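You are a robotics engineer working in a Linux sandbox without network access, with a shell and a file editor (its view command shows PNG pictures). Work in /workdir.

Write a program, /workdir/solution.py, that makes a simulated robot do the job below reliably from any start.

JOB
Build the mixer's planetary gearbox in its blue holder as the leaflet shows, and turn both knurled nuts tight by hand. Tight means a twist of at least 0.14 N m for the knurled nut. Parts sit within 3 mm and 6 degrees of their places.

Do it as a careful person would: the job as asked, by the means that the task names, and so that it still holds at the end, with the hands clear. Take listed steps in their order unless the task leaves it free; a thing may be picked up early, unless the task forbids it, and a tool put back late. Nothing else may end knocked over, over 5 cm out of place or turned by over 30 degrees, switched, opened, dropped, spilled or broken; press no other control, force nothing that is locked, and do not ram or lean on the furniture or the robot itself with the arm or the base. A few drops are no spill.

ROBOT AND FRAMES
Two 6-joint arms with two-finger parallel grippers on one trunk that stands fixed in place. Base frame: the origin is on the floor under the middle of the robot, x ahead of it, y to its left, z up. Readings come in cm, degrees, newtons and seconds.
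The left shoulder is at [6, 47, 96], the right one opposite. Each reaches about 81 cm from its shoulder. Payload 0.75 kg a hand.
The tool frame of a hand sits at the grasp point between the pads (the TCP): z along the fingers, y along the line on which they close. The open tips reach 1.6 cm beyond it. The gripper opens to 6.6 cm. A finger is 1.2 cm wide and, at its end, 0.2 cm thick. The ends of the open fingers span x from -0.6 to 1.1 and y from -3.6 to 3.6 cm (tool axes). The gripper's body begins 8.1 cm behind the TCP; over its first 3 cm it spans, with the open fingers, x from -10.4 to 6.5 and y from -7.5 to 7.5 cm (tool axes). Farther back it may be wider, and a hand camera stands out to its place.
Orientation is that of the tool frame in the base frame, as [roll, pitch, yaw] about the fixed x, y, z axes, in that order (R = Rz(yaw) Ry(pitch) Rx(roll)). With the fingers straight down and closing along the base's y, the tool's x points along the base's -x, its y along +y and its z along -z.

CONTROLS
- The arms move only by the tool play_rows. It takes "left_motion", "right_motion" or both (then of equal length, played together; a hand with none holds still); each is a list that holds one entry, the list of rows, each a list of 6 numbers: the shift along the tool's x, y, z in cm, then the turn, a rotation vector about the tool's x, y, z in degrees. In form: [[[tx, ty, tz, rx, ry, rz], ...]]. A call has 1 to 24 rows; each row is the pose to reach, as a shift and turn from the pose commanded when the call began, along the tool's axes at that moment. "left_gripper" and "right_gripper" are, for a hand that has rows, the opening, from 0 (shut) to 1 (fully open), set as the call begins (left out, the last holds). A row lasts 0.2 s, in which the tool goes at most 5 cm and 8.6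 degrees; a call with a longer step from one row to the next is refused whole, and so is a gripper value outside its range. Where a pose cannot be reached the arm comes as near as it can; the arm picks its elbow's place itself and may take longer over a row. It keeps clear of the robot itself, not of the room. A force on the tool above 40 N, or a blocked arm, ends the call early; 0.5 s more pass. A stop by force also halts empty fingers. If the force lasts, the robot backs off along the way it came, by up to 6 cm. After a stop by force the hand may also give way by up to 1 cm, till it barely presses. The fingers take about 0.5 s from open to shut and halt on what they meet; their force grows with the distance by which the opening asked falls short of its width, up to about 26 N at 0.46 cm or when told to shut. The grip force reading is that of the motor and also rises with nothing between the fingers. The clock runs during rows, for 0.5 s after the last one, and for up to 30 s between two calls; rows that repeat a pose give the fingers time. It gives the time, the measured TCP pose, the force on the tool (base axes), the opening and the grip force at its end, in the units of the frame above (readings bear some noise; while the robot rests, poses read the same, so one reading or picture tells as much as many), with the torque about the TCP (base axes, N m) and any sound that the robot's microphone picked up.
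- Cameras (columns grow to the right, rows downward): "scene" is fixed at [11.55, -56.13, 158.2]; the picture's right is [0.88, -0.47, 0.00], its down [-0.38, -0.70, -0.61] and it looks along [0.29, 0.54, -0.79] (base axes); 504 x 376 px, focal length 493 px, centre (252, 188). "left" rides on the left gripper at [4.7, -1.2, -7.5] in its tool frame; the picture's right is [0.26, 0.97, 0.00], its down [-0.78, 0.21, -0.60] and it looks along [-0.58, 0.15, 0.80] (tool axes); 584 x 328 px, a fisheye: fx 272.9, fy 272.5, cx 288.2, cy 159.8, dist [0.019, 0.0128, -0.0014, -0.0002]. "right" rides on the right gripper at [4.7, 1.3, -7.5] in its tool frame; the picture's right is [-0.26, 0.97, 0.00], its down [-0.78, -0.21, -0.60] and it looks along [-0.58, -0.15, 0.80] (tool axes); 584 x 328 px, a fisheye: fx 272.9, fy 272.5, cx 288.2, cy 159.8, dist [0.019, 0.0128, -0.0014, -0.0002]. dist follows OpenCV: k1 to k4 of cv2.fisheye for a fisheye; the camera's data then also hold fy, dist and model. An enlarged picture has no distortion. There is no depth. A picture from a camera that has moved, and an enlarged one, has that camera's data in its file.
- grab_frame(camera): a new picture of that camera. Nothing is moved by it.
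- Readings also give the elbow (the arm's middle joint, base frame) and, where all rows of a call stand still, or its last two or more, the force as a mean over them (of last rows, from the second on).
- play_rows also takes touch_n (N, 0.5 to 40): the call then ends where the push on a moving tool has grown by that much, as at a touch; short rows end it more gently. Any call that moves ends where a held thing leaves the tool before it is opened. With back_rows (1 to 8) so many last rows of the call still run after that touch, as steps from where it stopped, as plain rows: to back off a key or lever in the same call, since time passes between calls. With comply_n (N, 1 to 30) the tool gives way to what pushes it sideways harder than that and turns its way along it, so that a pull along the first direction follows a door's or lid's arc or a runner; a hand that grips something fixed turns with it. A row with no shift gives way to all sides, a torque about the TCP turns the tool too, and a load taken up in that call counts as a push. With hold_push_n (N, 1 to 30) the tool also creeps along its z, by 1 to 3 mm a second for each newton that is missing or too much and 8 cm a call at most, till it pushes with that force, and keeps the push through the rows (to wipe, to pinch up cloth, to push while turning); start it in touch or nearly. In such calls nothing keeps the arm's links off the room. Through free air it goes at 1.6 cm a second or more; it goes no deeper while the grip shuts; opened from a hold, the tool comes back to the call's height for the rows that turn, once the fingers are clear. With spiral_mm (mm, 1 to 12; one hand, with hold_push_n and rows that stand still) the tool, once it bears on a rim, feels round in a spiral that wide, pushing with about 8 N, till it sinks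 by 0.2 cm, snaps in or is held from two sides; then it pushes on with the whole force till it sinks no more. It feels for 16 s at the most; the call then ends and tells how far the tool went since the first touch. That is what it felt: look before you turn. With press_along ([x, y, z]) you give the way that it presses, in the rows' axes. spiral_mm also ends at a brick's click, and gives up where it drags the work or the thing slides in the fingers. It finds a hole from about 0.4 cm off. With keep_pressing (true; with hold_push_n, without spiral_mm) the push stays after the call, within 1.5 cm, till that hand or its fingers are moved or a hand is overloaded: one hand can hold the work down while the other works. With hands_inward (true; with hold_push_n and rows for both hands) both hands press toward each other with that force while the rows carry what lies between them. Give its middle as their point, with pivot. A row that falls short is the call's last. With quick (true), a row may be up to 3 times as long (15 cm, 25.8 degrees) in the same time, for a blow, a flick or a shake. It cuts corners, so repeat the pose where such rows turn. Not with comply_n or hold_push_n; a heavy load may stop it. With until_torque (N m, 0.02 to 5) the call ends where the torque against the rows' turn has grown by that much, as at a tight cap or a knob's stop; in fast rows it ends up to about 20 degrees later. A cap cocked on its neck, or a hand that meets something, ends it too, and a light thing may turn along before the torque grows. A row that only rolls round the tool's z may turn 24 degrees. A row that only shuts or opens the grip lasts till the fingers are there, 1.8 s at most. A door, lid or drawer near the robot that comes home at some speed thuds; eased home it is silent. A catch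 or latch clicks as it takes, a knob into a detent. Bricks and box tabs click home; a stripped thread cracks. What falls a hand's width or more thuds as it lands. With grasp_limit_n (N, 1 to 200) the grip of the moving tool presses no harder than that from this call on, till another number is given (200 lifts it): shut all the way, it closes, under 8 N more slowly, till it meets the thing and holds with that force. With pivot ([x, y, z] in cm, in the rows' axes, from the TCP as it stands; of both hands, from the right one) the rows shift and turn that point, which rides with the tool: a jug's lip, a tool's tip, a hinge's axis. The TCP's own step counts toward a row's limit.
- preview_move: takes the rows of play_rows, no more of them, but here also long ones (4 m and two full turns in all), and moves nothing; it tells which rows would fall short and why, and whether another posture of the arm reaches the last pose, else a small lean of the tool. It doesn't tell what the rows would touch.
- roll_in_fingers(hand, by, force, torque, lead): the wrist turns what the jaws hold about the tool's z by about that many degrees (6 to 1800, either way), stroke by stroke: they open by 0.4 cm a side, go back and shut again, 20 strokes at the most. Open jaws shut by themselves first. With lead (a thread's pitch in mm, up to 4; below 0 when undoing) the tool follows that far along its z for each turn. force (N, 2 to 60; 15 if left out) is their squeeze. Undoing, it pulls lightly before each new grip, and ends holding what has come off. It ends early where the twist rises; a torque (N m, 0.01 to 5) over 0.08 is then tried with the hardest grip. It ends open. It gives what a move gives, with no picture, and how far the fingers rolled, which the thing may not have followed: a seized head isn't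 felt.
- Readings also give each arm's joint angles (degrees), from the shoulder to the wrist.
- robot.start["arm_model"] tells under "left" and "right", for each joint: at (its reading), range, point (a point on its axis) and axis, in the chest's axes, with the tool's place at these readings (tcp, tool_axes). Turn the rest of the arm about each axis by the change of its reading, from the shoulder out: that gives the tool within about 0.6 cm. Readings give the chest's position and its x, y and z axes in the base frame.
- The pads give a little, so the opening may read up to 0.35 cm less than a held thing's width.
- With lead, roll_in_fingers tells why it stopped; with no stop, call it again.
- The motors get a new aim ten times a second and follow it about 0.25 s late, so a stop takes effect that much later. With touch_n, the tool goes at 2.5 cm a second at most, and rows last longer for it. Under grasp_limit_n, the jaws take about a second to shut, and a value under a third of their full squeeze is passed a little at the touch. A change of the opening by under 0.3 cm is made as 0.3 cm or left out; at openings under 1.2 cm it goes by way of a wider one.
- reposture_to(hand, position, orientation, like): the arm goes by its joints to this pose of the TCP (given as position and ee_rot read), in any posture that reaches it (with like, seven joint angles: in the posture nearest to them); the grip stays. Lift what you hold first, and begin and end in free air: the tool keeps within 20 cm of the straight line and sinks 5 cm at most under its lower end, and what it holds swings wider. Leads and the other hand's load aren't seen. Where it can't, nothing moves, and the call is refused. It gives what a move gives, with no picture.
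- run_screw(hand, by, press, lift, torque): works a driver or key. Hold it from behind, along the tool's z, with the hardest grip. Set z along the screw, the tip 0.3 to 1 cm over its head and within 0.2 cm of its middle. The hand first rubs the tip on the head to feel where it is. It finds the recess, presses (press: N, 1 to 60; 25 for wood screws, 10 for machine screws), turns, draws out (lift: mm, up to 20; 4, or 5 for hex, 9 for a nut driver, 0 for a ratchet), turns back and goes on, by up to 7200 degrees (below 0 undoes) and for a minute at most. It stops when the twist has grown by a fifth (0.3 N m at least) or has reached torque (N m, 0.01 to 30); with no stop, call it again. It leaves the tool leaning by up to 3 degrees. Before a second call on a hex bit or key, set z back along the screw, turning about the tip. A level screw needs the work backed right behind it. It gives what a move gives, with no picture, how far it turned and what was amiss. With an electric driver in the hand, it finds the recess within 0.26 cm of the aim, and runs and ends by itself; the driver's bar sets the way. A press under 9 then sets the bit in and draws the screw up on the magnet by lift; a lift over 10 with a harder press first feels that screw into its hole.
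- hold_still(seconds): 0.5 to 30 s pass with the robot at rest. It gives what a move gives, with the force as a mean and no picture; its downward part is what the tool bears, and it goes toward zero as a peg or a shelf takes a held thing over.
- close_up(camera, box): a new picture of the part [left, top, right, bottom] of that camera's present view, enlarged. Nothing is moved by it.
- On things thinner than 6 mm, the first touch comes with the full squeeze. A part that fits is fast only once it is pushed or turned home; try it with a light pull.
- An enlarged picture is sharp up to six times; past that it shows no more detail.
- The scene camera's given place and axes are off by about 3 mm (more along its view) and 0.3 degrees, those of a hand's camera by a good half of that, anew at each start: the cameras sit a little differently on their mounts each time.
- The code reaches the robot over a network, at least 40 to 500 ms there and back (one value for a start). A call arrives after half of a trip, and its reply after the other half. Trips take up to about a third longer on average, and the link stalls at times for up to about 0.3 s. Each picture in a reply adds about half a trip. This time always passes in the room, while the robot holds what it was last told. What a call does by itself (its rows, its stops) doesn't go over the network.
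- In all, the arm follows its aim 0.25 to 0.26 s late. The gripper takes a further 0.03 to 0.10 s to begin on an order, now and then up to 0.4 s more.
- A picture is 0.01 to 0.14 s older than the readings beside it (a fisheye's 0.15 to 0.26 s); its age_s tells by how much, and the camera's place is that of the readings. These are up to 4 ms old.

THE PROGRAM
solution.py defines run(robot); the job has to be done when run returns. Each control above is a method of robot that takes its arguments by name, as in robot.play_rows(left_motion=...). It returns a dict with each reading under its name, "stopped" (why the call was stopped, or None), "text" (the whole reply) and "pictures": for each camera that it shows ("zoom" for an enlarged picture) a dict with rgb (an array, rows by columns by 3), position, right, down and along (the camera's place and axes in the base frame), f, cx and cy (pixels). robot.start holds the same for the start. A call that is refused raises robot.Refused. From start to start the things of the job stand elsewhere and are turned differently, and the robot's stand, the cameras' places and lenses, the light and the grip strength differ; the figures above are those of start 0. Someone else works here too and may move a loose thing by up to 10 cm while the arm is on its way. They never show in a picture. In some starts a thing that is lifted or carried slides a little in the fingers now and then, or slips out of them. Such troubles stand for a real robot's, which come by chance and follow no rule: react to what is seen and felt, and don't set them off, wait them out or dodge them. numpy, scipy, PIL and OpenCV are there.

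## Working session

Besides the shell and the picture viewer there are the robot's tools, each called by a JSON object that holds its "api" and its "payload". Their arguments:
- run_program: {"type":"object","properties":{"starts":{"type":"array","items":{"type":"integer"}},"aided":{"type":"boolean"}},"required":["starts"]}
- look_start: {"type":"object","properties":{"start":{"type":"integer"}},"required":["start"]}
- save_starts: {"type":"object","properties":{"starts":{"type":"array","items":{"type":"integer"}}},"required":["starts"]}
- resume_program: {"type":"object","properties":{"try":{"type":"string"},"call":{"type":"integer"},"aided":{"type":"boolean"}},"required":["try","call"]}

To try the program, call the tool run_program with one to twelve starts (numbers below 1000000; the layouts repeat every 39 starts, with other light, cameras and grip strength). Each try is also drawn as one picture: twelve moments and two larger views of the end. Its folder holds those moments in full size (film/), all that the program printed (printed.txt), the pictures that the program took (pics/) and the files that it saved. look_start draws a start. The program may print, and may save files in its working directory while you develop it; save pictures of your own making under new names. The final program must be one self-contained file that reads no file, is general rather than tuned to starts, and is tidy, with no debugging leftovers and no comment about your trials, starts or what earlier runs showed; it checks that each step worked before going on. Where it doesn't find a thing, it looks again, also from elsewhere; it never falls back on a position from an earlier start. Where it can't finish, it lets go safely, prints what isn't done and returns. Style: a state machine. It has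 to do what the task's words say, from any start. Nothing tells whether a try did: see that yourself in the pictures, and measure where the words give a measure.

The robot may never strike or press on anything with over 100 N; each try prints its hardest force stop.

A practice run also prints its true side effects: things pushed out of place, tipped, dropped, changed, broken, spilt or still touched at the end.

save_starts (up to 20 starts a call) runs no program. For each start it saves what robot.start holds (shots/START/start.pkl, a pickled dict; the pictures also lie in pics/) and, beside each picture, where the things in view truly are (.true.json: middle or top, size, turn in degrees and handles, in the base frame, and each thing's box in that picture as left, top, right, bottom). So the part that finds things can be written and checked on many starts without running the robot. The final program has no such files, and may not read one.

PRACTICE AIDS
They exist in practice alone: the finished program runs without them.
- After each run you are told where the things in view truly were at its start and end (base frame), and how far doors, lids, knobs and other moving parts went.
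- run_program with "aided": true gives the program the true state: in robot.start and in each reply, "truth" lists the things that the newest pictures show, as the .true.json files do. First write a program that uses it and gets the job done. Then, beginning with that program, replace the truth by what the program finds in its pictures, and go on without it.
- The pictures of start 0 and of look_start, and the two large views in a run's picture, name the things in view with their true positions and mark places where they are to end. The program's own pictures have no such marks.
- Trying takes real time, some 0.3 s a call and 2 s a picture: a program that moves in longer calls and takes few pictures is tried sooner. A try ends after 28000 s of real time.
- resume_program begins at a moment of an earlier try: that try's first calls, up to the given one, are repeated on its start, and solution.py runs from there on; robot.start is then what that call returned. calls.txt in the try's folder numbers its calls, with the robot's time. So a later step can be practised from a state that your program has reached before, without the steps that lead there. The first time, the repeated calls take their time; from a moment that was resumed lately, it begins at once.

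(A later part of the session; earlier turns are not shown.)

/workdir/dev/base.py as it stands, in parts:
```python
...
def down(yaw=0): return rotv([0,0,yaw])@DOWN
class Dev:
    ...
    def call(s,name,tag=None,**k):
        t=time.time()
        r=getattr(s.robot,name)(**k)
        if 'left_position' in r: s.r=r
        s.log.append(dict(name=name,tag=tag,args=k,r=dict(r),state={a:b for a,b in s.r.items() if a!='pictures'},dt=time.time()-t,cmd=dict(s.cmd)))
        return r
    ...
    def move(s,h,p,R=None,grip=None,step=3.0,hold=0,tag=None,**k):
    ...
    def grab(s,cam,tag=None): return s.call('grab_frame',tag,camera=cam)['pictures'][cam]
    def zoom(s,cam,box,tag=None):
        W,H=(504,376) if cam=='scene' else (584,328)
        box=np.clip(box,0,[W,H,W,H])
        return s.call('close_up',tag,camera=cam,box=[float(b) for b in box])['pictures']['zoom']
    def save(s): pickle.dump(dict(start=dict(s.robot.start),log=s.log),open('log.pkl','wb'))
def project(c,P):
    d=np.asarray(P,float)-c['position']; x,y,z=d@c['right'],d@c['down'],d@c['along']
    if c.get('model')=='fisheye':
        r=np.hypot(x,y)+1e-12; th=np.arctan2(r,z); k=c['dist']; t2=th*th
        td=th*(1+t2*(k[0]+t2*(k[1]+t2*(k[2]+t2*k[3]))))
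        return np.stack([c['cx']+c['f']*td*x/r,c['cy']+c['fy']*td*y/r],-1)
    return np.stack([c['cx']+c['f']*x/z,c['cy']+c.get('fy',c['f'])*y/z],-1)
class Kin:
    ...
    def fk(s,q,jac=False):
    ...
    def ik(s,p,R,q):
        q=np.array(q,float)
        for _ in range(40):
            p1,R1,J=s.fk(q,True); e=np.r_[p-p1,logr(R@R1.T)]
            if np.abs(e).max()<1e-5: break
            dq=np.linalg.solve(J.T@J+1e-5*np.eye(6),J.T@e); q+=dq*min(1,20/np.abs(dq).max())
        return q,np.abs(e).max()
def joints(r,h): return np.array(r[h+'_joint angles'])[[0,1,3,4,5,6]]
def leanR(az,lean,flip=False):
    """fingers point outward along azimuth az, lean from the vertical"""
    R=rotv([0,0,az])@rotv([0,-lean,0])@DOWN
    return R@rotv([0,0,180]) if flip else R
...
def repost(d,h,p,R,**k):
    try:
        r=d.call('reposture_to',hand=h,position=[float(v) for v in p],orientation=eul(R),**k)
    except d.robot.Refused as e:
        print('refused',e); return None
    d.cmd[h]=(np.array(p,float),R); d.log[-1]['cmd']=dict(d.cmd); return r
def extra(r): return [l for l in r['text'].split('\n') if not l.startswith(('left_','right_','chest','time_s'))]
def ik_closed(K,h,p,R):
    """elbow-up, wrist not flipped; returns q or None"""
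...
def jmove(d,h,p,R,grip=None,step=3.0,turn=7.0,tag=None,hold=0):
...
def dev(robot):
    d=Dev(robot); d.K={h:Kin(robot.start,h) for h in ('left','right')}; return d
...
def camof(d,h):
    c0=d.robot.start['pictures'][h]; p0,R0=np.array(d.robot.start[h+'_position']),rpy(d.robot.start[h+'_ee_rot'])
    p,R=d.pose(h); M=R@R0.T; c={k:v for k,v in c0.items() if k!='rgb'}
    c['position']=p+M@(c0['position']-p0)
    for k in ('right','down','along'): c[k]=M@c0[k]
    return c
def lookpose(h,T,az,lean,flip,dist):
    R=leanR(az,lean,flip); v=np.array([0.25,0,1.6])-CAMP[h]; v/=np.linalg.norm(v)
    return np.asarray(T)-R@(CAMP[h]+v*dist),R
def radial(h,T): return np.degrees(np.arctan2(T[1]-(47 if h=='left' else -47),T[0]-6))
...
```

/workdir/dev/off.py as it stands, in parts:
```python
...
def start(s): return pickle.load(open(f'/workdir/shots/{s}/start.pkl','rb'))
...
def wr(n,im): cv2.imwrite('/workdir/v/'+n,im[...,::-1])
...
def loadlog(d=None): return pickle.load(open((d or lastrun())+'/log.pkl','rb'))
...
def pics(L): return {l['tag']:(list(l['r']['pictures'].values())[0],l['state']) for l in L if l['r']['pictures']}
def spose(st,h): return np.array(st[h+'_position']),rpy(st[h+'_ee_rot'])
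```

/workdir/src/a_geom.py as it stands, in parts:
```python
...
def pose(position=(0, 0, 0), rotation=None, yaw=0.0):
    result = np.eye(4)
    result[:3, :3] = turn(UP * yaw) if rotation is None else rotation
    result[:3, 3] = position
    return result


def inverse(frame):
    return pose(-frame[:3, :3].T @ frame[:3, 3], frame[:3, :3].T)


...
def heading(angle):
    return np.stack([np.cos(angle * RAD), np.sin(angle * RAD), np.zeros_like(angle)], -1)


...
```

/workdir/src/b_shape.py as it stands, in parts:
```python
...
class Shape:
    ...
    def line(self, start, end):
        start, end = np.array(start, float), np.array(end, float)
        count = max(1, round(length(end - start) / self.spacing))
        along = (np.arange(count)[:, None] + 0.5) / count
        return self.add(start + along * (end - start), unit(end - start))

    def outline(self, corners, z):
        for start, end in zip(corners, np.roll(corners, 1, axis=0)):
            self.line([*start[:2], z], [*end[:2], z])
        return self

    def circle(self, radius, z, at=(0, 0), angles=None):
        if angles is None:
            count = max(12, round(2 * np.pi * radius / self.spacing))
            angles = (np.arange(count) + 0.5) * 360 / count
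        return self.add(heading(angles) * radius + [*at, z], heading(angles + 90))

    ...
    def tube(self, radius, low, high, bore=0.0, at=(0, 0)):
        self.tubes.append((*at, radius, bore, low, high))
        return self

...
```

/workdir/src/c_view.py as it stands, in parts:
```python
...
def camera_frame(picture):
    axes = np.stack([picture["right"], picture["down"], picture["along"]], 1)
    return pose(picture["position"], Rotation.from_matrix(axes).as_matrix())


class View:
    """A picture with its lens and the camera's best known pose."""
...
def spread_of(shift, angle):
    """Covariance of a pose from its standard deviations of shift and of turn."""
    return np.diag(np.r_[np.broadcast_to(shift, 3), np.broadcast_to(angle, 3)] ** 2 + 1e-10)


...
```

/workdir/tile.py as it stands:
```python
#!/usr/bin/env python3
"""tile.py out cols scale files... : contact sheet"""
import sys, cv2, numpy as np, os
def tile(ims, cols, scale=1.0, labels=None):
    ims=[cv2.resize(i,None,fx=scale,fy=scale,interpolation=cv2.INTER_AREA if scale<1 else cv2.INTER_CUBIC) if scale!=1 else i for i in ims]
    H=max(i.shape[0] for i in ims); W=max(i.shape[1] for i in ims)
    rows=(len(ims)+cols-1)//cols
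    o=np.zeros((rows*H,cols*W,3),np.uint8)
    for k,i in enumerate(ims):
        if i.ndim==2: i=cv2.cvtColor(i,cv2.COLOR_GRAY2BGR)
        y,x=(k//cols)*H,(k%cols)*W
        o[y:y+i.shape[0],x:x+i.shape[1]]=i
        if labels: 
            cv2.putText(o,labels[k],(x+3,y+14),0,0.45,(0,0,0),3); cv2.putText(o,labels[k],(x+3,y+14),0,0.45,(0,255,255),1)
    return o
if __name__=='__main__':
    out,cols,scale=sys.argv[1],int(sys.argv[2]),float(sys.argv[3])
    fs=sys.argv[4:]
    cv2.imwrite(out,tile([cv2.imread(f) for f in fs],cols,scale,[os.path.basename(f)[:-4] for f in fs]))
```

{"api": "run_program", "payload": {"starts": [1]}}

```text
start 1: the program ran to its end; ended at 212 s after 377 calls; force stops 0; side effects: none; picture: runs/009_start1/film.png
truly, at the start (base frame, cm): gearbox housing middle [35.1, 2.9, 77.8], turned -102.0 degrees; large ball bearing middle [44.6, 24.8, 74.4], turned -134.0 degrees; output carrier middle [37.1, -40.6, 77.0], turned 153.0 degrees; black planet carrier middle [48.2, -28.5, 77.3], turned -90.0 degrees; motor pinion middle [51.2, -4.5, 75.9], turned 167.0 degrees; steel planet gear middle [29.9, -7.4, 74.6], turned -117.0 degrees; steel planet gear middle [36.7, -24.3, 74.6], turned 77.0 degrees; steel planet gear middle [39.8, -32.7, 74.6], turned -87.0 degrees; steel planet gear middle [26.6, -16.4, 74.6], turned -68.0 degrees; bronze planet gear middle [36.6, -7.6, 74.5], turned 61.0 degrees; bronze planet gear middle [34.7, -11.9, 74.5], turned -2.0 degrees; bronze planet gear middle [43.7, -13.8, 74.5], turned 20.0 degrees; tall black ring gear middle [32.6, 23.1, 75.0], turned -164.0 degrees; short bronze ring gear middle [40.2, 13.6, 74.7], turned -173.0 degrees; gearbox end cover middle [53.7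, 24.8, 74.8], turned 125.0 degrees; small ball bearing middle [58.0, -35.4, 74.4], turned 52.0 degrees
truly, at the end (base frame, cm): gearbox housing middle [35.1, 2.9, 77.8], turned -102.0 degrees; large ball bearing middle [44.6, 24.8, 74.4], turned -134.0 degrees; output carrier middle [37.1, -40.6, 77.0], turned 153.0 degrees; black planet carrier middle [48.2, -28.5, 77.3], turned -90.0 degrees; motor pinion middle [51.2, -4.5, 75.9], turned 167.0 degrees; steel planet gear middle [29.9, -7.4, 74.6], turned -117.0 degrees; steel planet gear middle [36.7, -24.3, 74.6], turned 77.0 degrees; steel planet gear middle [39.8, -32.7, 74.6], turned -87.0 degrees; steel planet gear middle [26.6, -16.4, 74.6], turned -68.0 degrees; bronze planet gear middle [36.6, -7.6, 74.5], turned 61.0 degrees; bronze planet gear middle [34.7, -11.9, 74.5], turned -2.0 degrees; bronze planet gear middle [43.7, -13.8, 74.5], turned 20.0 degrees; tall black ring gear middle [32.6, 23.1, 75.0], turned -164.0 degrees; short bronze ring gear middle [40.2, 13.6, 74.7], turned -173.0 degrees; gearbox end cover middle [53.7, 24.8, 74.8], turned 125.0 degrees; small ball bearing middle [58.0, -35.4, 74.4], turned 52.0 degrees
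[]
repost t 5.2 p [ 34.99 -20.09 103.91] err [-0.01 -0.09 -0.09] rerr [-0.1  0.2  0.2] F [0.1, -0.2, 2.4] T [-0.1, 0.14, 0.01] o 6.61 0.2
[44.971 -6.301 84.388] [  46.54    31.819   93.17    -2.236   22.036 -176.635]
```

```bash
cd /workdir; cat > src/d_parts.py <<'E'
# ----------------------------------------------------------------------------------------------
# The holder and the parts. Each frame lies on the axis, at the bottom; ears lie along its y.
# ----------------------------------------------------------------------------------------------


def rectangle(x, y):
    return np.array([[x, y], [-x, y], [-x, -y], [x, -y]])


def holder_shape():
    shape = Shape(0.2).box((-4.2, 4.2), (-5.5, 5.5), (0, 0.6)).outline(rectangle(4.17, 5.46), 0.58)
    shape.outline(rectangle(2.65, 3.1), 3.6).outline(rectangle(2.65, 3.1), 0.6)
    shape.outline(rectangle(0.5, 2.8) - (3.45, 0), 0.65).circle(1.0, 2.36)
    for side in (-1, 1):
        shape.box((side * 1.9, side * 2.65), (-3.1, 3.1), (0, 3.6))
        shape.box((-2.65, 2.65), (side * 2.35, side * 3.1), (0, 3.6))
        shape.line((side * 1.9, -3.1, 3.6), (side * 1.9, 3.1, 3.6))
        shape.line((-1.7, side * 2.35, 3.6), (1.7, side * 2.35, 3.6))
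    for corner, bolt in zip(rectangle(2.65, 3.1), rectangle(3.4, 4.7)):
        shape.line((*corner, 0.6), (*corner, 3.6))
        shape.outline(heading(np.arange(6) * 60.0)[:, :2] * 0.425 + bolt, 0.9)
        shape.tube(0.37, 0, 0.9, at=bolt)
    return shape


HOLDER = holder_shape()
E
cat > /tmp/k.py <<'E'
exec(open('/workdir/dev/lib.py').read())
D=loadlog(); L=D['log']; T=pose([45.717,-4.364,74]); h='right'; K=Kin(D['start'],h)
corr=None; out=[]
for l in L:
    if 'q' not in l: continue
    c=l['r']['pictures']['zoom']; Cn=camera_frame(c); tool=pose(*spose(l['state'],h))
    v=View(c,Cn if corr is None else corr@Cn)
    f=fit([v],[(HOLDER,T)],v.eye,spread_of(1.5,3),search=3 if corr is None else .6,reach=.6 if corr is None else .3,grain=.1)
    v.frame=inverse(f.motion)@v.frame
    f=fit([v],[(HOLDER,T)],v.eye,spread_of(1.5,3),reach=.15); Ct=inverse(f.motion)@v.frame; corr=Ct@inverse(Cn)
    tt=corr@tool; q,_=K.ik(tool[:3,3],tool[:3,:3],l['q']); qt,_=K.ik(tt[:3,3],tt[:3,:3],q)
    out.append((l['tag'],l['q'],q,qt,tt,tool,f.match,l['state']))
pickle.dump(out,open('/tmp/e4.pkl','wb'))
_,c0,r0,t0,T0,U0,_,_=out[0]
print('match',min(o[6] for o in out))
for j in range(6):
    o=[x for x in out if x[0].startswith(f'j{j}')]
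    F=lambda a:' '.join('%5.2f'%x for x in a)
    print(j,'cmd ',F([x[1][j]-c0[j] for x in o])); print('  read',F([x[2][j]-c0[j] for x in o])); print('  true',F([x[3][j]-t0[j]+r0[j]-c0[j] for x in o]))
for x in out:
    if x[0].startswith('rep'):
        pc=pose(*K.fk(x[1])); print(x[0],'true-cmd',gap(x[4],pc).round(2),'read-cmd',gap(x[5],pc)[:3].round(2))
E
python3 /tmp/k.py
```

```text
match 0.7401563386603699
0 cmd   0.10  0.20  0.30  0.40  0.50  0.40  0.30  0.20  0.10  0.00 -0.10 -0.20 -0.30 -0.40 -0.50 -0.60 -0.70 -0.80 -0.90 -0.80 -0.70 -0.60 -0.50 -0.40 -0.30 -0.20 -0.10  0.00
  read  0.12  0.26  0.40  0.45  0.62  0.63  0.65  0.53  0.52  0.32  0.16  0.09  0.07  0.01 -0.14 -0.25 -0.21 -0.31 -0.57 -0.57 -0.55 -0.53 -0.30 -0.24 -0.22 -0.20 -0.07  0.19
  true  0.48  0.59  0.78  0.77  0.84  0.92  0.98  0.87  0.81  0.69  0.55  0.44  0.42  0.37  0.16  0.05  0.12  0.01 -0.19 -0.22 -0.19 -0.19 -0.10  0.06  0.10  0.10  0.24  0.36
1 cmd   0.20  0.40  0.60  0.80  1.00  0.80  0.60  0.40  0.20  0.00 -0.20 -0.40 -0.60 -0.80 -1.00 -1.20 -1.40 -1.60 -1.80 -1.60 -1.40 -1.20 -1.00 -0.80 -0.60 -0.40 -0.20  0.00
  read  0.53  0.65  0.72  0.96  1.01  1.02  1.03  1.04  1.04  1.06  1.08  1.05  1.05  1.05  1.02  0.97  0.68  0.50  0.29  0.22  0.20  0.20  0.11  0.14  0.12  0.13  0.12  0.33
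  true  0.52  0.61  0.68  0.91  0.99  1.00  1.02  1.00  0.99  1.09  1.09  1.05  1.04  1.03  1.02  0.98  0.66  0.52  0.30  0.18  0.16  0.20  0.06  0.09  0.09  0.12  0.02  0.25
2 cmd   0.25  0.50  0.75  1.00  1.25  1.00  0.75  0.50  0.25  0.00 -0.25 -0.50 -0.75 -1.00 -1.25 -1.50 -1.75 -2.00 -2.25 -2.00 -1.75 -1.50 -1.25 -1.00 -0.75 -0.50 -0.25  0.00
  read  0.79  0.77  1.04  1.30  1.66  1.77  1.29  1.32  0.93  0.46  0.41  0.19 -0.24 -0.22 -0.71 -0.81 -1.07 -1.30 -1.53 -1.48 -1.43 -1.15 -1.10 -1.04 -0.35 -0.35 -0.02  0.04
  true  0.90  1.00  1.25  1.35  1.65  1.89  1.47  1.46  1.20  0.61  0.62  0.46 -0.05 -0.07 -0.30 -0.60 -0.76 -0.99 -1.28 -1.28 -1.21 -0.97 -0.90 -0.85 -0.33 -0.24  0.10  0.23
3 cmd   0.30  0.60  0.90  1.20  1.50  1.20  0.90  0.60  0.30  0.00 -0.30 -0.60 -0.90 -1.20 -1.50 -1.80 -2.10 -2.40 -2.70 -2.40 -2.10 -1.80 -1.50 -1.20 -0.90 -0.60 -0.30 -0.00
  read -1.02 -0.84  0.00 -0.08  0.79  0.71  0.46  0.11 -0.26 -0.36 -0.69 -1.40 -1.49 -1.12 -1.37 -3.50 -3.65 -3.48 -3.44 -3.70 -2.66 -2.98 -2.98 -1.86 -1.61 -2.06 -1.53 -1.70
  true  0.06  0.15  0.83  0.96  1.39  1.75  1.43  1.16  0.77  0.79  0.27 -0.36 -0.55 -0.04 -0.47 -2.38 -2.67 -2.63 -2.38 -2.87 -2.23 -2.08 -2.13 -1.27 -0.72 -1.19 -0.55 -0.82
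4 cmd   0.30  0.60  0.90  1.20  1.50  1.20  0.90  0.60  0.30  0.00 -0.30 -0.60 -0.90 -1.20 -1.50 -1.80 -2.10 -2.40 -2.70 -2.40 -2.10 -1.80 -1.50 -1.20 -0.90 -0.60 -0.30  0.00
  read  0.01  0.40  0.35  0.74  1.21  1.35  0.89  0.92  0.79  0.08  0.09  0.03 -0.19 -0.49 -0.81 -1.49 -1.93 -1.93 -2.44 -2.47 -2.45 -2.04 -1.52 -1.53 -1.00 -0.67 -0.70 -0.14
  true  0.50  0.82  0.85  1.21  1.69  1.85  1.38  1.41  1.34  0.82  0.56  0.48  0.62 -0.00 -0.17 -1.03 -1.48 -1.49 -2.01 -2.04 -1.95 -1.58 -1.13 -1.12 -0.49 -0.20 -0.21  0.29
5 cmd   0.30  0.60  0.90  1.20  1.50  1.20  0.90  0.60  0.30  0.00 -0.30 -0.60 -0.90 -1.20 -1.50 -1.80 -2.10 -2.40 -2.70 -2.40 -2.10 -1.80 -1.50 -1.20 -0.90 -0.60 -0.30  0.00
  read  1.51  1.54  1.80  1.80  2.15  2.12  1.58  1.33  1.33  1.15  1.23  0.84  0.92  1.41  1.01  1.33  1.43  1.45  1.12  1.13  1.37  1.39  1.48  1.50  1.17  1.66  2.00  2.28
  true  0.98  0.85  1.29  1.30  1.91  1.60  0.98  0.79  0.81  0.59  0.71  0.27  0.22  0.89  0.34  0.75  1.34  1.27  0.72  0.72  1.02  1.02  1.19  1.12  1.04  1.26  1.66  2.40
rep_0 true-cmd [-0.45  0.61 -0.65 -1.47 -3.28  3.47] read-cmd [-0.26 -0.47 -0.75]
rep_1 true-cmd [-0.63  0.58 -0.87 -1.24 -3.27  3.57] read-cmd [-0.43 -0.45 -0.97]
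rep_2 true-cmd [-0.43  0.57 -0.66 -1.33 -3.33  3.67] read-cmd [-0.25 -0.47 -0.75]
rep_3 true-cmd [-0.44  0.53 -0.77 -1.33 -3.25  3.62] read-cmd [-0.32 -0.44 -0.85]
rep_4 true-cmd [-0.62  0.56 -0.68 -1.41 -3.21  3.77] read-cmd [-0.42 -0.47 -0.79]
rep_5 true-cmd [-0.43  0.6  -0.66 -1.43 -3.21  3.6 ] read-cmd [-0.24 -0.43 -0.77]
rep_6 true-cmd [-0.49  0.62 -0.71 -1.38 -3.12  3.75] read-cmd [-0.32 -0.43 -0.85]
rep_7 true-cmd [-0.55  0.73 -0.73 -1.14 -3.32  3.55] read-cmd [-0.37 -0.32 -0.87]
rep_8 true-cmd [-0.38  0.54 -0.67 -1.43 -3.34  3.5 ] read-cmd [-0.24 -0.46 -0.78]
rep_9 true-cmd [-0.45  0.54 -0.71 -1.42 -3.    3.48] read-cmd [-0.29 -0.48 -0.82]
rep_10 true-cmd [-0.45  0.51 -0.69 -1.37 -3.1   3.58] read-cmd [-0.27 -0.52 -0.79]
rep_11 true-cmd [-0.56  0.61 -0.76 -1.3  -3.04  3.78] read-cmd [-0.4  -0.41 -0.88]
rep_12 true-cmd [-0.34  0.52 -0.79 -1.26 -3.27  3.78] read-cmd [-0.14 -0.49 -0.92]
rep_13 true-cmd [-0.47  0.59 -0.6  -1.28 -3.13  3.6 ] read-cmd [-0.32 -0.44 -0.7 ]
rep_14 true-cmd [-0.44  0.61 -0.7  -1.3  -3.32  3.82] read-cmd [-0.25 -0.42 -0.82]
rep_15 true-cmd [-0.53  0.44 -0.74 -1.48 -3.31  3.53] read-cmd [-0.4  -0.56 -0.84]
rep_wait true-cmd [-0.55  0.64 -0.73 -1.21 -3.21  3.39] read-cmd [-0.37 -0.42 -0.85]
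```

```bash
cd /workdir; cat >> dev/base.py <<'E'
OFF1={'left':np.array([-2.43,0.46,-1.85,2.99,3.69,-1.87]),'right':np.array([1.16,0.31,0.11,-2.54,-2.7,-1.42])}
def tomotor(d,h,p,R):
    q=ik_closed(d.K[h],h,p,R)
    return None if q is None else d.K[h].fk(q-OFF1[h])
def truecam(d,h):
    K=d.K[h]; p,R=d.pose(h); q,_=K.ik(p,R,joints(d.r,h)); p1,R1=K.fk(q+OFF1[h]); c=camof(d,h); M=R1@R.T
    c['position']=p1+M@(c['position']-p)
    for k in ('right','down','along'): c[k]=M@c[k]
    return c
E
cat > dev/e5.py <<'E'
def run(robot):
    d=dev(robot)
    try:
        park={'left':[25,50,105],'right':[25,-55,105]}
        jmove(d,'left',park['left'],down())
        h='right'; K=d.K[h]
        repost(d,h,[35,-20,104],down())
        H=np.array([45.72,-4.36,74])
        R=leanR(45,33,True); tip=H+[0,-2.75,3.6]; p=tip-R@[.25,0,1.6]
        jmove(d,h,*tomotor(d,h,p+[0,0,6],R),grip=0)
        pm,Rm=tomotor(d,h,p+[0,0,2],R); jmove(d,h,pm,Rm)
        for i in range(8): d.move(h,pm,Rm,tag='zero')
        for i in range(4): d.call('hold_still',tag='hold',seconds=1)
        for i in range(4): d.move('left',*d.cmd['left'],tag='other')
        for i in range(6): d.move(h,pm,Rm,hold=9,tag='long')
        for i in range(22):
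            d.move(h,pm-[0,0,.3*(i+1)],Rm,tag='press')
        d.grab('scene','pressed')
        d.move(h,pm+[0,0,6],Rm,tag='up'); d.move(h,pm,Rm,tag='dn')
        r=d.move(h,pm-[0,0,5],Rm,step=.3,touch_n=3,tag='touch'); print(extra(r))
        d.call('play_rows','after',right_motion=[[[0,0,0,0,0,0]]])
        r=d.call('play_rows','push',right_motion=[[[0,0,0,0,0,0]]*10],hold_push_n=10,press_along=[float(v) for v in Rm.T@[0,0,-1]]); print(extra(r))
        d.call('play_rows','after',right_motion=[[[0,0,0,0,0,0]]])
        d.call('play_rows','after',right_motion=[[[*map(float,Rm.T@[0,0,4]),0,0,0]]])
        d.call('play_rows','after',right_motion=[[[*map(float,Rm.T@[0,0,4]),0,0,0]]])
        repost(d,h,pm+[0,0,12],Rm); d.move(h,*d.cmd[h],grip=1)
        parts=dict(gh=('left',35.1,2.9,76.5,8),lbb=('left',44.6,24.8,74.5,4),oc=('right',37.1,-40.6,77.5,7),bpc=('right',48.2,-28.5,77.3,5),mp=('right',51.2,-4.5,76,5),
          spg=('right',36.7,-24.3,74.6,3),bpg=('right',43.7,-13.8,74.5,3),kn=('right',42.4,-25,75,3),tbrg=('left',32.6,23.1,75,8),sbrg=('left',40.2,13.6,74.7,8),gec=('left',53.7,24.8,74.8,8),sbb=('right',58,-35.4,74.4,3))
        for h in ('right','left'):
          for flip,lean,daz in ((True,27,0),(False,5,20),(False,28,-30),(False,35,30)):
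            for n,(hh,x,y,z,sz) in parts.items():
                if hh!=h: continue
                T=np.array([x,y,z]); ok=None
                for dl in (0,8,16,24):
                    az=radial(h,T)+daz*(1-dl/40)
                    for dist in np.arange(14,30):
                        p,R=lookpose(h,T,az,lean+dl,flip,dist+(sz>6)*2)
                        if p[2]>(85.5 if h=='left' or n in('mp','oc','bpg') else 81): break
                    q=ik_closed(d.K[h],h,p,R)
                    if q is not None and q[2]>30 and abs(q[4])<100: ok=1; break
                if not ok: print('skip',n,flip,lean); continue
                if flip:
                    if abs(q[5])>165: p,R=lookpose(h,T,az+20,lean+dl,flip,dist+(sz>6)*2)
                    q=ik_closed(d.K[h],h,p,R)
                    if q is None or abs(q[5])>170: print('skip2',n); continue
                p0,R0=d.cmd[h]; jmove(d,h,[p0[0],p0[1],max(p0[2],92)],R0); 
                pm,Rm=tomotor(d,h,p,R); jmove(d,h,pm+[0,0,92-min(92,pm[2])],Rm); jmove(d,h,pm,Rm)
                c=truecam(d,h); u=project(c,T); half=max(46,273*(sz/2+1.2)/np.linalg.norm(c['position']-T))
                d.zoom(h,[u[0]-half,u[1]-half,u[0]+half,u[1]+half],f'{n}_{int(flip)}_{lean}'); d.log[-1]['cam']=c
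          p0,R0=d.cmd[h]; jmove(d,h,[p0[0],p0[1],max(p0[2],95)],R0); jmove(d,h,park[h],down())
        sc=robot.start['pictures']['scene']
        for n,(hh,x,y,z,sz) in parts.items():
            u=project(sc,[x,y,z]); d.zoom('scene',[u[0]-42,u[1]-31,u[0]+42,u[1]+31],f'{n}_sc')
    finally: d.save()
E
cat dev/base.py dev/e5.py > solution.py
```

```text
(no output)
```

{"api": "run_program", "payload": {"starts": [1]}}

```text
start 1: the program ran to its end; ended at 327 s after 273 calls; force stops 3, the hardest at 46 N; side effects: none; picture: runs/010_start1/film.png
truly, at the start (base frame, cm): gearbox housing middle [35.1, 2.9, 77.8], turned -102.0 degrees; large ball bearing middle [44.6, 24.8, 74.4], turned -134.0 degrees; output carrier middle [37.1, -40.6, 77.0], turned 153.0 degrees; black planet carrier middle [48.2, -28.5, 77.3], turned -90.0 degrees; motor pinion middle [51.2, -4.5, 75.9], turned 167.0 degrees; steel planet gear middle [29.9, -7.4, 74.6], turned -117.0 degrees; steel planet gear middle [36.7, -24.3, 74.6], turned 77.0 degrees; steel planet gear middle [39.8, -32.7, 74.6], turned -87.0 degrees; steel planet gear middle [26.6, -16.4, 74.6], turned -68.0 degrees; bronze planet gear middle [36.6, -7.6, 74.5], turned 61.0 degrees; bronze planet gear middle [34.7, -11.9, 74.5], turned -2.0 degrees; bronze planet gear middle [43.7, -13.8, 74.5], turned 20.0 degrees; tall black ring gear middle [32.6, 23.1, 75.0], turned -164.0 degrees; short bronze ring gear middle [40.2, 13.6, 74.7], turned -173.0 degrees; gearbox end cover middle [53.7, 24.8, 74.8], turned 125.0 degrees; small ball bearing middle [58.0, -35.4, 74.4], turned 52.0 degrees
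truly, at the end (base frame, cm): gearbox housing middle [35.1, 2.9, 77.8], turned -102.0 degrees; large ball bearing middle [44.6, 24.8, 74.4], turned -134.0 degrees; output carrier middle [37.1, -40.6, 77.0], turned 153.0 degrees; black planet carrier middle [48.2, -28.5, 77.3], turned -90.0 degrees; motor pinion middle [51.2, -4.5, 75.9], turned 167.0 degrees; steel planet gear middle [29.9, -7.4, 74.6], turned -117.0 degrees; steel planet gear middle [40.9, -20.5, 74.6], turned 49.0 degrees; steel planet gear middle [39.8, -32.7, 74.6], turned -87.0 degrees; steel planet gear middle [26.6, -16.4, 74.6], turned -68.0 degrees; bronze planet gear middle [36.6, -7.6, 74.5], turned 61.0 degrees; bronze planet gear middle [34.7, -11.9, 74.5], turned -2.0 degrees; bronze planet gear middle [43.7, -13.8, 74.5], turned 20.0 degrees; tall black ring gear middle [32.6, 23.1, 75.0], turned -164.0 degrees; short bronze ring gear middle [40.2, 13.6, 74.7], turned -173.0 degrees; gearbox end cover middle [53.7, 24.8, 74.8], turned 125.0 degrees; small ball bearing middle [58.0, -35.4, 74.4], turned 52.0 degrees

!! None ['stops so far: 3, the hardest at 46 N']
!! None ['stops so far: 3, the hardest at 46 N']
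!! None ['stops so far: 3, the hardest at 46 N']
!! None ['stops so far: 3, the hardest at 46 N']
!! None ['stops so far: 3, the hardest at 46 N']
!! None ['stops so far: 3, the hardest at 46 N']
!! None ['stops so far: 3, the hardest at 46 N']
!! None ['stops so far: 3, the hardest at 46 N']
!! None ['stops so far: 3, the hardest at 46 N']
!! None ['stops so far: 3, the hardest at 46 N']
!! None ['stops so far: 3, the hardest at 46 N']
!! None ['stops so far: 3, the hardest at 46 N']
!! None ['stops so far: 3, the hardest at 46 N']
!! None ['stops so far: 3, the hardest at 46 N']
!! None ['stops so far: 3, the hardest at 46 N']
!! None ['stops so far: 3, the hardest at 46 N']
!! None ['stops so far: 3, the hardest at 46 N']
!! None ['stops so far: 3, the hardest at 46 N']
!! None ['stops so far: 3, the hardest at 46 N']
!! None ['stops so far: 3, the hardest at 46 N']
!! None ['stops so far: 3, the hardest at 46 N']
!! None ['stops so far: 3, the hardest at 46 N']
!! None ['stops so far: 3, the hardest at 46 N']
!! None ['stops so far: 3, the hardest at 46 N']
!! None ['stops so far: 3, the hardest at 46 N']
!! None ['stops so far: 3, the hardest at 46 N']
!! None ['stops so far: 3, the hardest at 46 N']
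!! None ['stops so far: 3, the hardest at 46 N']
!! None ['stops so far: 3, the hardest at 46 N']
!! None ['stops so far: 3, the hardest at 46 N']
!! None ['stops so far: 3, the hardest at 46 N']
!! None ['stops so far: 3, the hardest at 46 N']
!! None ['stops so far: 3, the hardest at 46 N']
!! None ['stops so far: 3, the hardest at 46 N']
!! None ['stops so far: 3, the hardest at 46 N']
!! None ['stops so far: 3, the hardest at 46 N']
!! None ['stops so far: 3, the hardest at 46 N']
!! None ['stops so far: 3, the hardest at 46 N']
!! None ['stops so far: 3, the hardest at 46 N']
!! None ['stops so far: 3, the hardest at 46 N']
!! None ['stops so far: 3, the hardest at 46 N']
!! None ['stops so far: 3, the hardest at 46 N']
!! None ['stops so far: 3, the hardest at 46 N']
!! None ['stops so far: 3, the hardest at 46 N']
!! None ['stops so far: 3, the hardest at 46 N']
!! None ['stops so far: 3, the hardest at 46 N']
!! None ['stops so far: 3, the hardest at 46 N']
!! None ['stops so far: 3, the hardest at 46 N']
!! None ['stops so far: 3, the hardest at 46 N']
!! None ['stops so far: 3, the hardest at 46 N']
!! None ['stops so far: 3, the hardest at 46 N']
```

```bash
cd /workdir; cat > /tmp/k.py <<'E'
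exec(open('/workdir/dev/lib.py').read())
D=loadlog(); L=D['log']; h='right'; K=Kin(D['start'],h)
for l in L:
    if l['tag'] in('zero','hold','other','long','press','up','dn','touch','after','push'):
        st=l['state']; p,R=spose(st,h); q,_=K.ik(p,R,joints(st,h)); qc,_=K.ik(*l['cmd'][h],q)
        print(l['tag'],p.round(2),'cz%.1f'%l['cmd'][h][0][2],(qc-q).round(1),st['right_wrist_force'])
E
python3 /tmp/k.py
```

```text
zero [44.9  -9.07 80.37] cz80.7 [-0.2 -0.2 -0.1  1.8 -0.4 -2.3] [1.3, -0.4, 2.2]
zero [44.89 -9.08 80.34] cz80.7 [-0.2 -0.3 -0.   1.8 -0.5 -2.3] [0.9, 0.6, 3.1]
zero [44.88 -9.08 80.33] cz80.7 [-0.2 -0.3 -0.   1.8 -0.5 -2.3] [0.6, -0.4, 3.4]
zero [44.9  -9.07 80.31] cz80.7 [-0.2 -0.3  0.   1.6 -0.5 -2. ] [0.0, 0.5, 3.0]
zero [44.89 -9.07 80.29] cz80.7 [-0.2 -0.3 -0.   1.6 -0.4 -2. ] [-1.0, -0.6, 2.0]
zero [44.88 -9.08 80.28] cz80.7 [-0.2 -0.3 -0.   1.6 -0.4 -2. ] [-0.4, -0.4, 2.5]
zero [44.88 -9.08 80.26] cz80.7 [-0.2 -0.4 -0.   1.6 -0.4 -2. ] [0.1, 0.0, 2.4]
zero [44.85 -9.09 80.26] cz80.7 [-0.2 -0.3 -0.   1.6 -0.5 -2. ] [0.2, -1.1, 2.1]
hold [44.84 -9.1  80.23] cz80.7 [-0.2 -0.4 -0.1  1.6 -0.4 -2. ] [-0.1, -0.6, 1.0]
hold [44.84 -9.12 80.21] cz80.7 [-0.2 -0.4 -0.1  1.6 -0.4 -2. ] [0.1, -0.3, 3.4]
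hold [44.83 -9.12 80.19] cz80.7 [-0.2 -0.4 -0.1  1.6 -0.3 -2. ] [-0.4, -1.1, 2.3]
hold [44.82 -9.13 80.16] cz80.7 [-0.2 -0.4 -0.2  1.6 -0.3 -2. ] [0.2, -1.0, 1.6]
other [44.82 -9.13 80.16] cz80.7 [-0.2 -0.4 -0.1  1.6 -0.4 -2. ] [-0.7, -1.2, 2.3]
other [44.82 -9.13 80.15] cz80.7 [-0.2 -0.4 -0.1  1.6 -0.4 -2. ] [-0.4, 0.9, 1.5]
other [44.81 -9.14 80.14] cz80.7 [-0.2 -0.4 -0.1  1.6 -0.4 -2. ] [-0.9, -1.1, 1.7]
other [44.81 -9.14 80.13] cz80.7 [-0.2 -0.4 -0.1  1.6 -0.4 -2. ] [0.4, -0.5, 1.0]
long [44.79 -9.13 80.07] cz80.7 [-0.2 -0.5 -0.2  1.6 -0.3 -2.1] [-0.9, -0.9, 1.4]
long [44.8  -9.15 80.05] cz80.7 [-0.3 -0.5 -0.2  2.1 -0.3 -2.7] [0.3, -0.3, 1.5]
long [44.81 -9.2  80.02] cz80.7 [-0.2 -0.5 -0.3  2.  -0.2 -2.5] [0.5, -0.2, 0.8]
long [44.79 -9.21 80.  ] cz80.7 [-0.2 -0.5 -0.2  2.  -0.3 -2.5] [0.3, 0.7, 1.5]
long [44.78 -9.22 79.97] cz80.7 [-0.3 -0.5 -0.3  2.4 -0.3 -2.9] [0.4, -0.4, 0.2]
long [44.77 -9.2  79.95] cz80.7 [-0.3 -0.6 -0.3  2.4 -0.2 -3. ] [0.0, 0.7, 0.3]
press [44.79 -9.16 79.91] cz80.4 [-0.3 -0.3 -0.2  2.2 -0.5 -2.7] [-1.8, -1.2, 3.5]
press [44.79 -9.17 79.62] cz80.1 [-0.2 -0.3 -0.2  2.  -0.5 -2.5] [-1.8, -2.2, 2.6]
press [44.81 -9.14 79.32] cz79.8 [-0.3 -0.3 -0.2  2.1 -0.4 -2.6] [-1.5, -1.8, 3.1]
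press [44.84 -9.15 79.01] cz79.5 [-0.2 -0.3 -0.2  2.1 -0.2 -2.5] [-0.9, -0.7, 2.3]
press [44.81 -9.12 78.83] cz79.2 [-0.3 -0.2 -0.2  2.3 -0.4 -2.7] [-2.7, -3.7, 6.5]
press [44.83 -9.11 78.81] cz78.9 [-0.3  0.2 -0.3  2.6 -0.4 -3.2] [-6.9, -7.6, 14.4]
press [44.83 -9.11 78.81] cz78.6 [-0.3  0.6 -0.4  2.7 -0.6 -3.3] [-10.2, -11.0, 18.1]
press [44.84 -9.1  78.8 ] cz78.3 [-0.3  1.  -0.4  2.8 -1.  -3.3] [-14.9, -15.7, 22.9]
press [44.85 -9.09 78.8 ] cz78.0 [-0.3  1.4 -0.4  2.9 -1.3 -3.4] [-16.4, -18.6, 26.9]
press [44.97 -9.27 78.77] cz77.7 [-0.1  1.8 -0.6  3.1 -1.6 -3.6] [-0.8, -1.0, 1.6]
press [44.97 -9.25 78.79] cz77.4 [-0.1  2.2 -0.6  2.8 -2.  -3.4] [0.2, -1.8, 2.8]
press [44.99 -9.23 78.79] cz77.1 [-0.1  2.6 -0.7  2.7 -2.  -3.2] [-5.1, -6.2, 8.6]
press [45.01 -9.19 78.78] cz76.8 [-0.1  2.9 -0.6  3.  -2.5 -3.7] [-9.3, -9.8, 13.4]
press [45.03 -9.19 78.76] cz76.5 [-0.1  3.3 -0.8  2.9 -2.5 -3.6] [-13.7, -16.2, 21.0]
press [45.03 -9.18 78.76] cz76.2 [-0.1  3.7 -0.9  3.1 -2.7 -3.8] [-17.6, -18.5, 25.0]
press [45.03 -9.23 78.77] cz75.9 [-0.1  4.2 -0.9  3.5 -3.2 -4. ] [-3.4, -3.8, 4.6]
press [45.02 -9.23 78.78] cz75.6 [-0.1  4.6 -1.   3.6 -3.6 -4.2] [-5.9, -5.9, 6.3]
press [45.02 -9.22 78.78] cz75.3 [-0.1  5.  -1.1  3.8 -3.8 -4.3] [-7.3, -8.2, 11.0]
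press [45.03 -9.2  78.77] cz75.0 [-0.1  5.4 -1.2  3.9 -4.1 -4.5] [-11.4, -12.0, 17.1]
press [45.04 -9.2  78.76] cz74.7 [-0.1  5.8 -1.3  4.  -4.3 -4.6] [-15.4, -16.3, 21.8]
press [45.04 -9.18 78.75] cz74.4 [-0.1  6.2 -1.3  4.4 -4.6 -5.1] [-20.5, -20.6, 26.3]
press [45.02 -9.24 78.77] cz74.1 [-0.1  6.7 -1.5  4.7 -5.1 -5.2] [-3.3, -3.9, 4.6]
up [44.88 -9.37 89.96] cz86.7 [-0.2  3.4  1.9  2.1 -6.5 -2.8] [0.4, 0.2, -3.4]
dn [45.26 -8.83 85.8 ] cz80.7 [-0.3  5.7  1.4  2.9 -6.5 -3.7] [1.1, 0.4, 2.2]
touch [45.15 -8.94 81.12] cz75.7 [-0.2  7.1 -0.5  3.6 -6.  -4.2] [0.7, 0.5, 1.9]
after [45.15 -8.95 81.1 ] cz75.7 [-0.2  7.1 -0.6  3.6 -5.9 -4.2] [1.0, 0.5, 2.4]
push [45.42 -8.77 78.79] cz75.7 [-0.2  3.9 -0.6  3.9 -1.7 -4.2] [-8.0, -6.8, 14.9]
after [45.42 -8.77 78.79] cz75.7 [-0.2  3.9 -0.6  3.9 -1.7 -4.2] [-6.0, -5.7, 13.6]
after [45.02 -9.27 80.81] cz75.7 [-0.1  7.  -0.7  3.6 -6.6 -3.8] [3.6, 3.8, -4.2]
after [44.87 -9.5  84.36] cz75.7 [ -0.   11.4  -0.    3.7 -12.3  -4.2] [-0.5, 0.1, -5.6]
```

```bash
cd /workdir; python3 - <<'E'
import sys; sys.path.insert(0,'dev')
from off import *
P=pics(loadlog()['log'])
print([k for k in P])
K=[k for n in ('gh','oc','bpc') for k in P if k.startswith(n+'_') and k[-2:]!='sc']
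wr('a.png',tile([P[k][0]['rgb'] for k in K],4,.66,K))
K=[k for n in ('tbrg','sbrg','gec') for k in P if k.startswith(n+'_') and k[-2:]!='sc']
wr('b.png',tile([P[k][0]['rgb'] for k in K],4,.66,K))
K=[k for n in ('lbb','sbb','mp','spg','bpg','kn') for k in P if k.startswith(n+'_') and k[-2:]!='sc']
wr('c.png',tile([P[k][0]['rgb'][70:-70,70:-70] for k in K],6,.58,K))
E
```

```text
['pressed', 'oc_1_27', 'bpc_1_27', 'mp_1_27', 'spg_1_27', 'bpg_1_27', 'kn_1_27', 'sbb_1_27', 'oc_0_5', 'bpc_0_5', 'mp_0_5', 'spg_0_5', 'bpg_0_5', 'kn_0_5', 'sbb_0_5', 'oc_0_28', 'bpc_0_28', 'mp_0_28', 'spg_0_28', 'bpg_0_28', 'kn_0_28', 'sbb_0_28', 'oc_0_35', 'bpc_0_35', 'mp_0_35', 'spg_0_35', 'bpg_0_35', 'kn_0_35', 'sbb_0_35', 'gh_1_27', 'lbb_1_27', 'tbrg_1_27', 'sbrg_1_27', 'gec_1_27', 'gh_0_5', 'lbb_0_5', 'tbrg_0_5', 'sbrg_0_5', 'gec_0_5', 'gh_0_28', 'lbb_0_28', 'tbrg_0_28', 'sbrg_0_28', 'gec_0_28', 'gh_0_35', 'lbb_0_35', 'tbrg_0_35', 'sbrg_0_35', 'gec_0_35', 'gh_sc', 'lbb_sc', 'oc_sc', 'bpc_sc', 'mp_sc', 'spg_sc', 'bpg_sc', 'kn_sc', 'tbrg_sc', 'sbrg_sc', 'gec_sc', 'sbb_sc']
```

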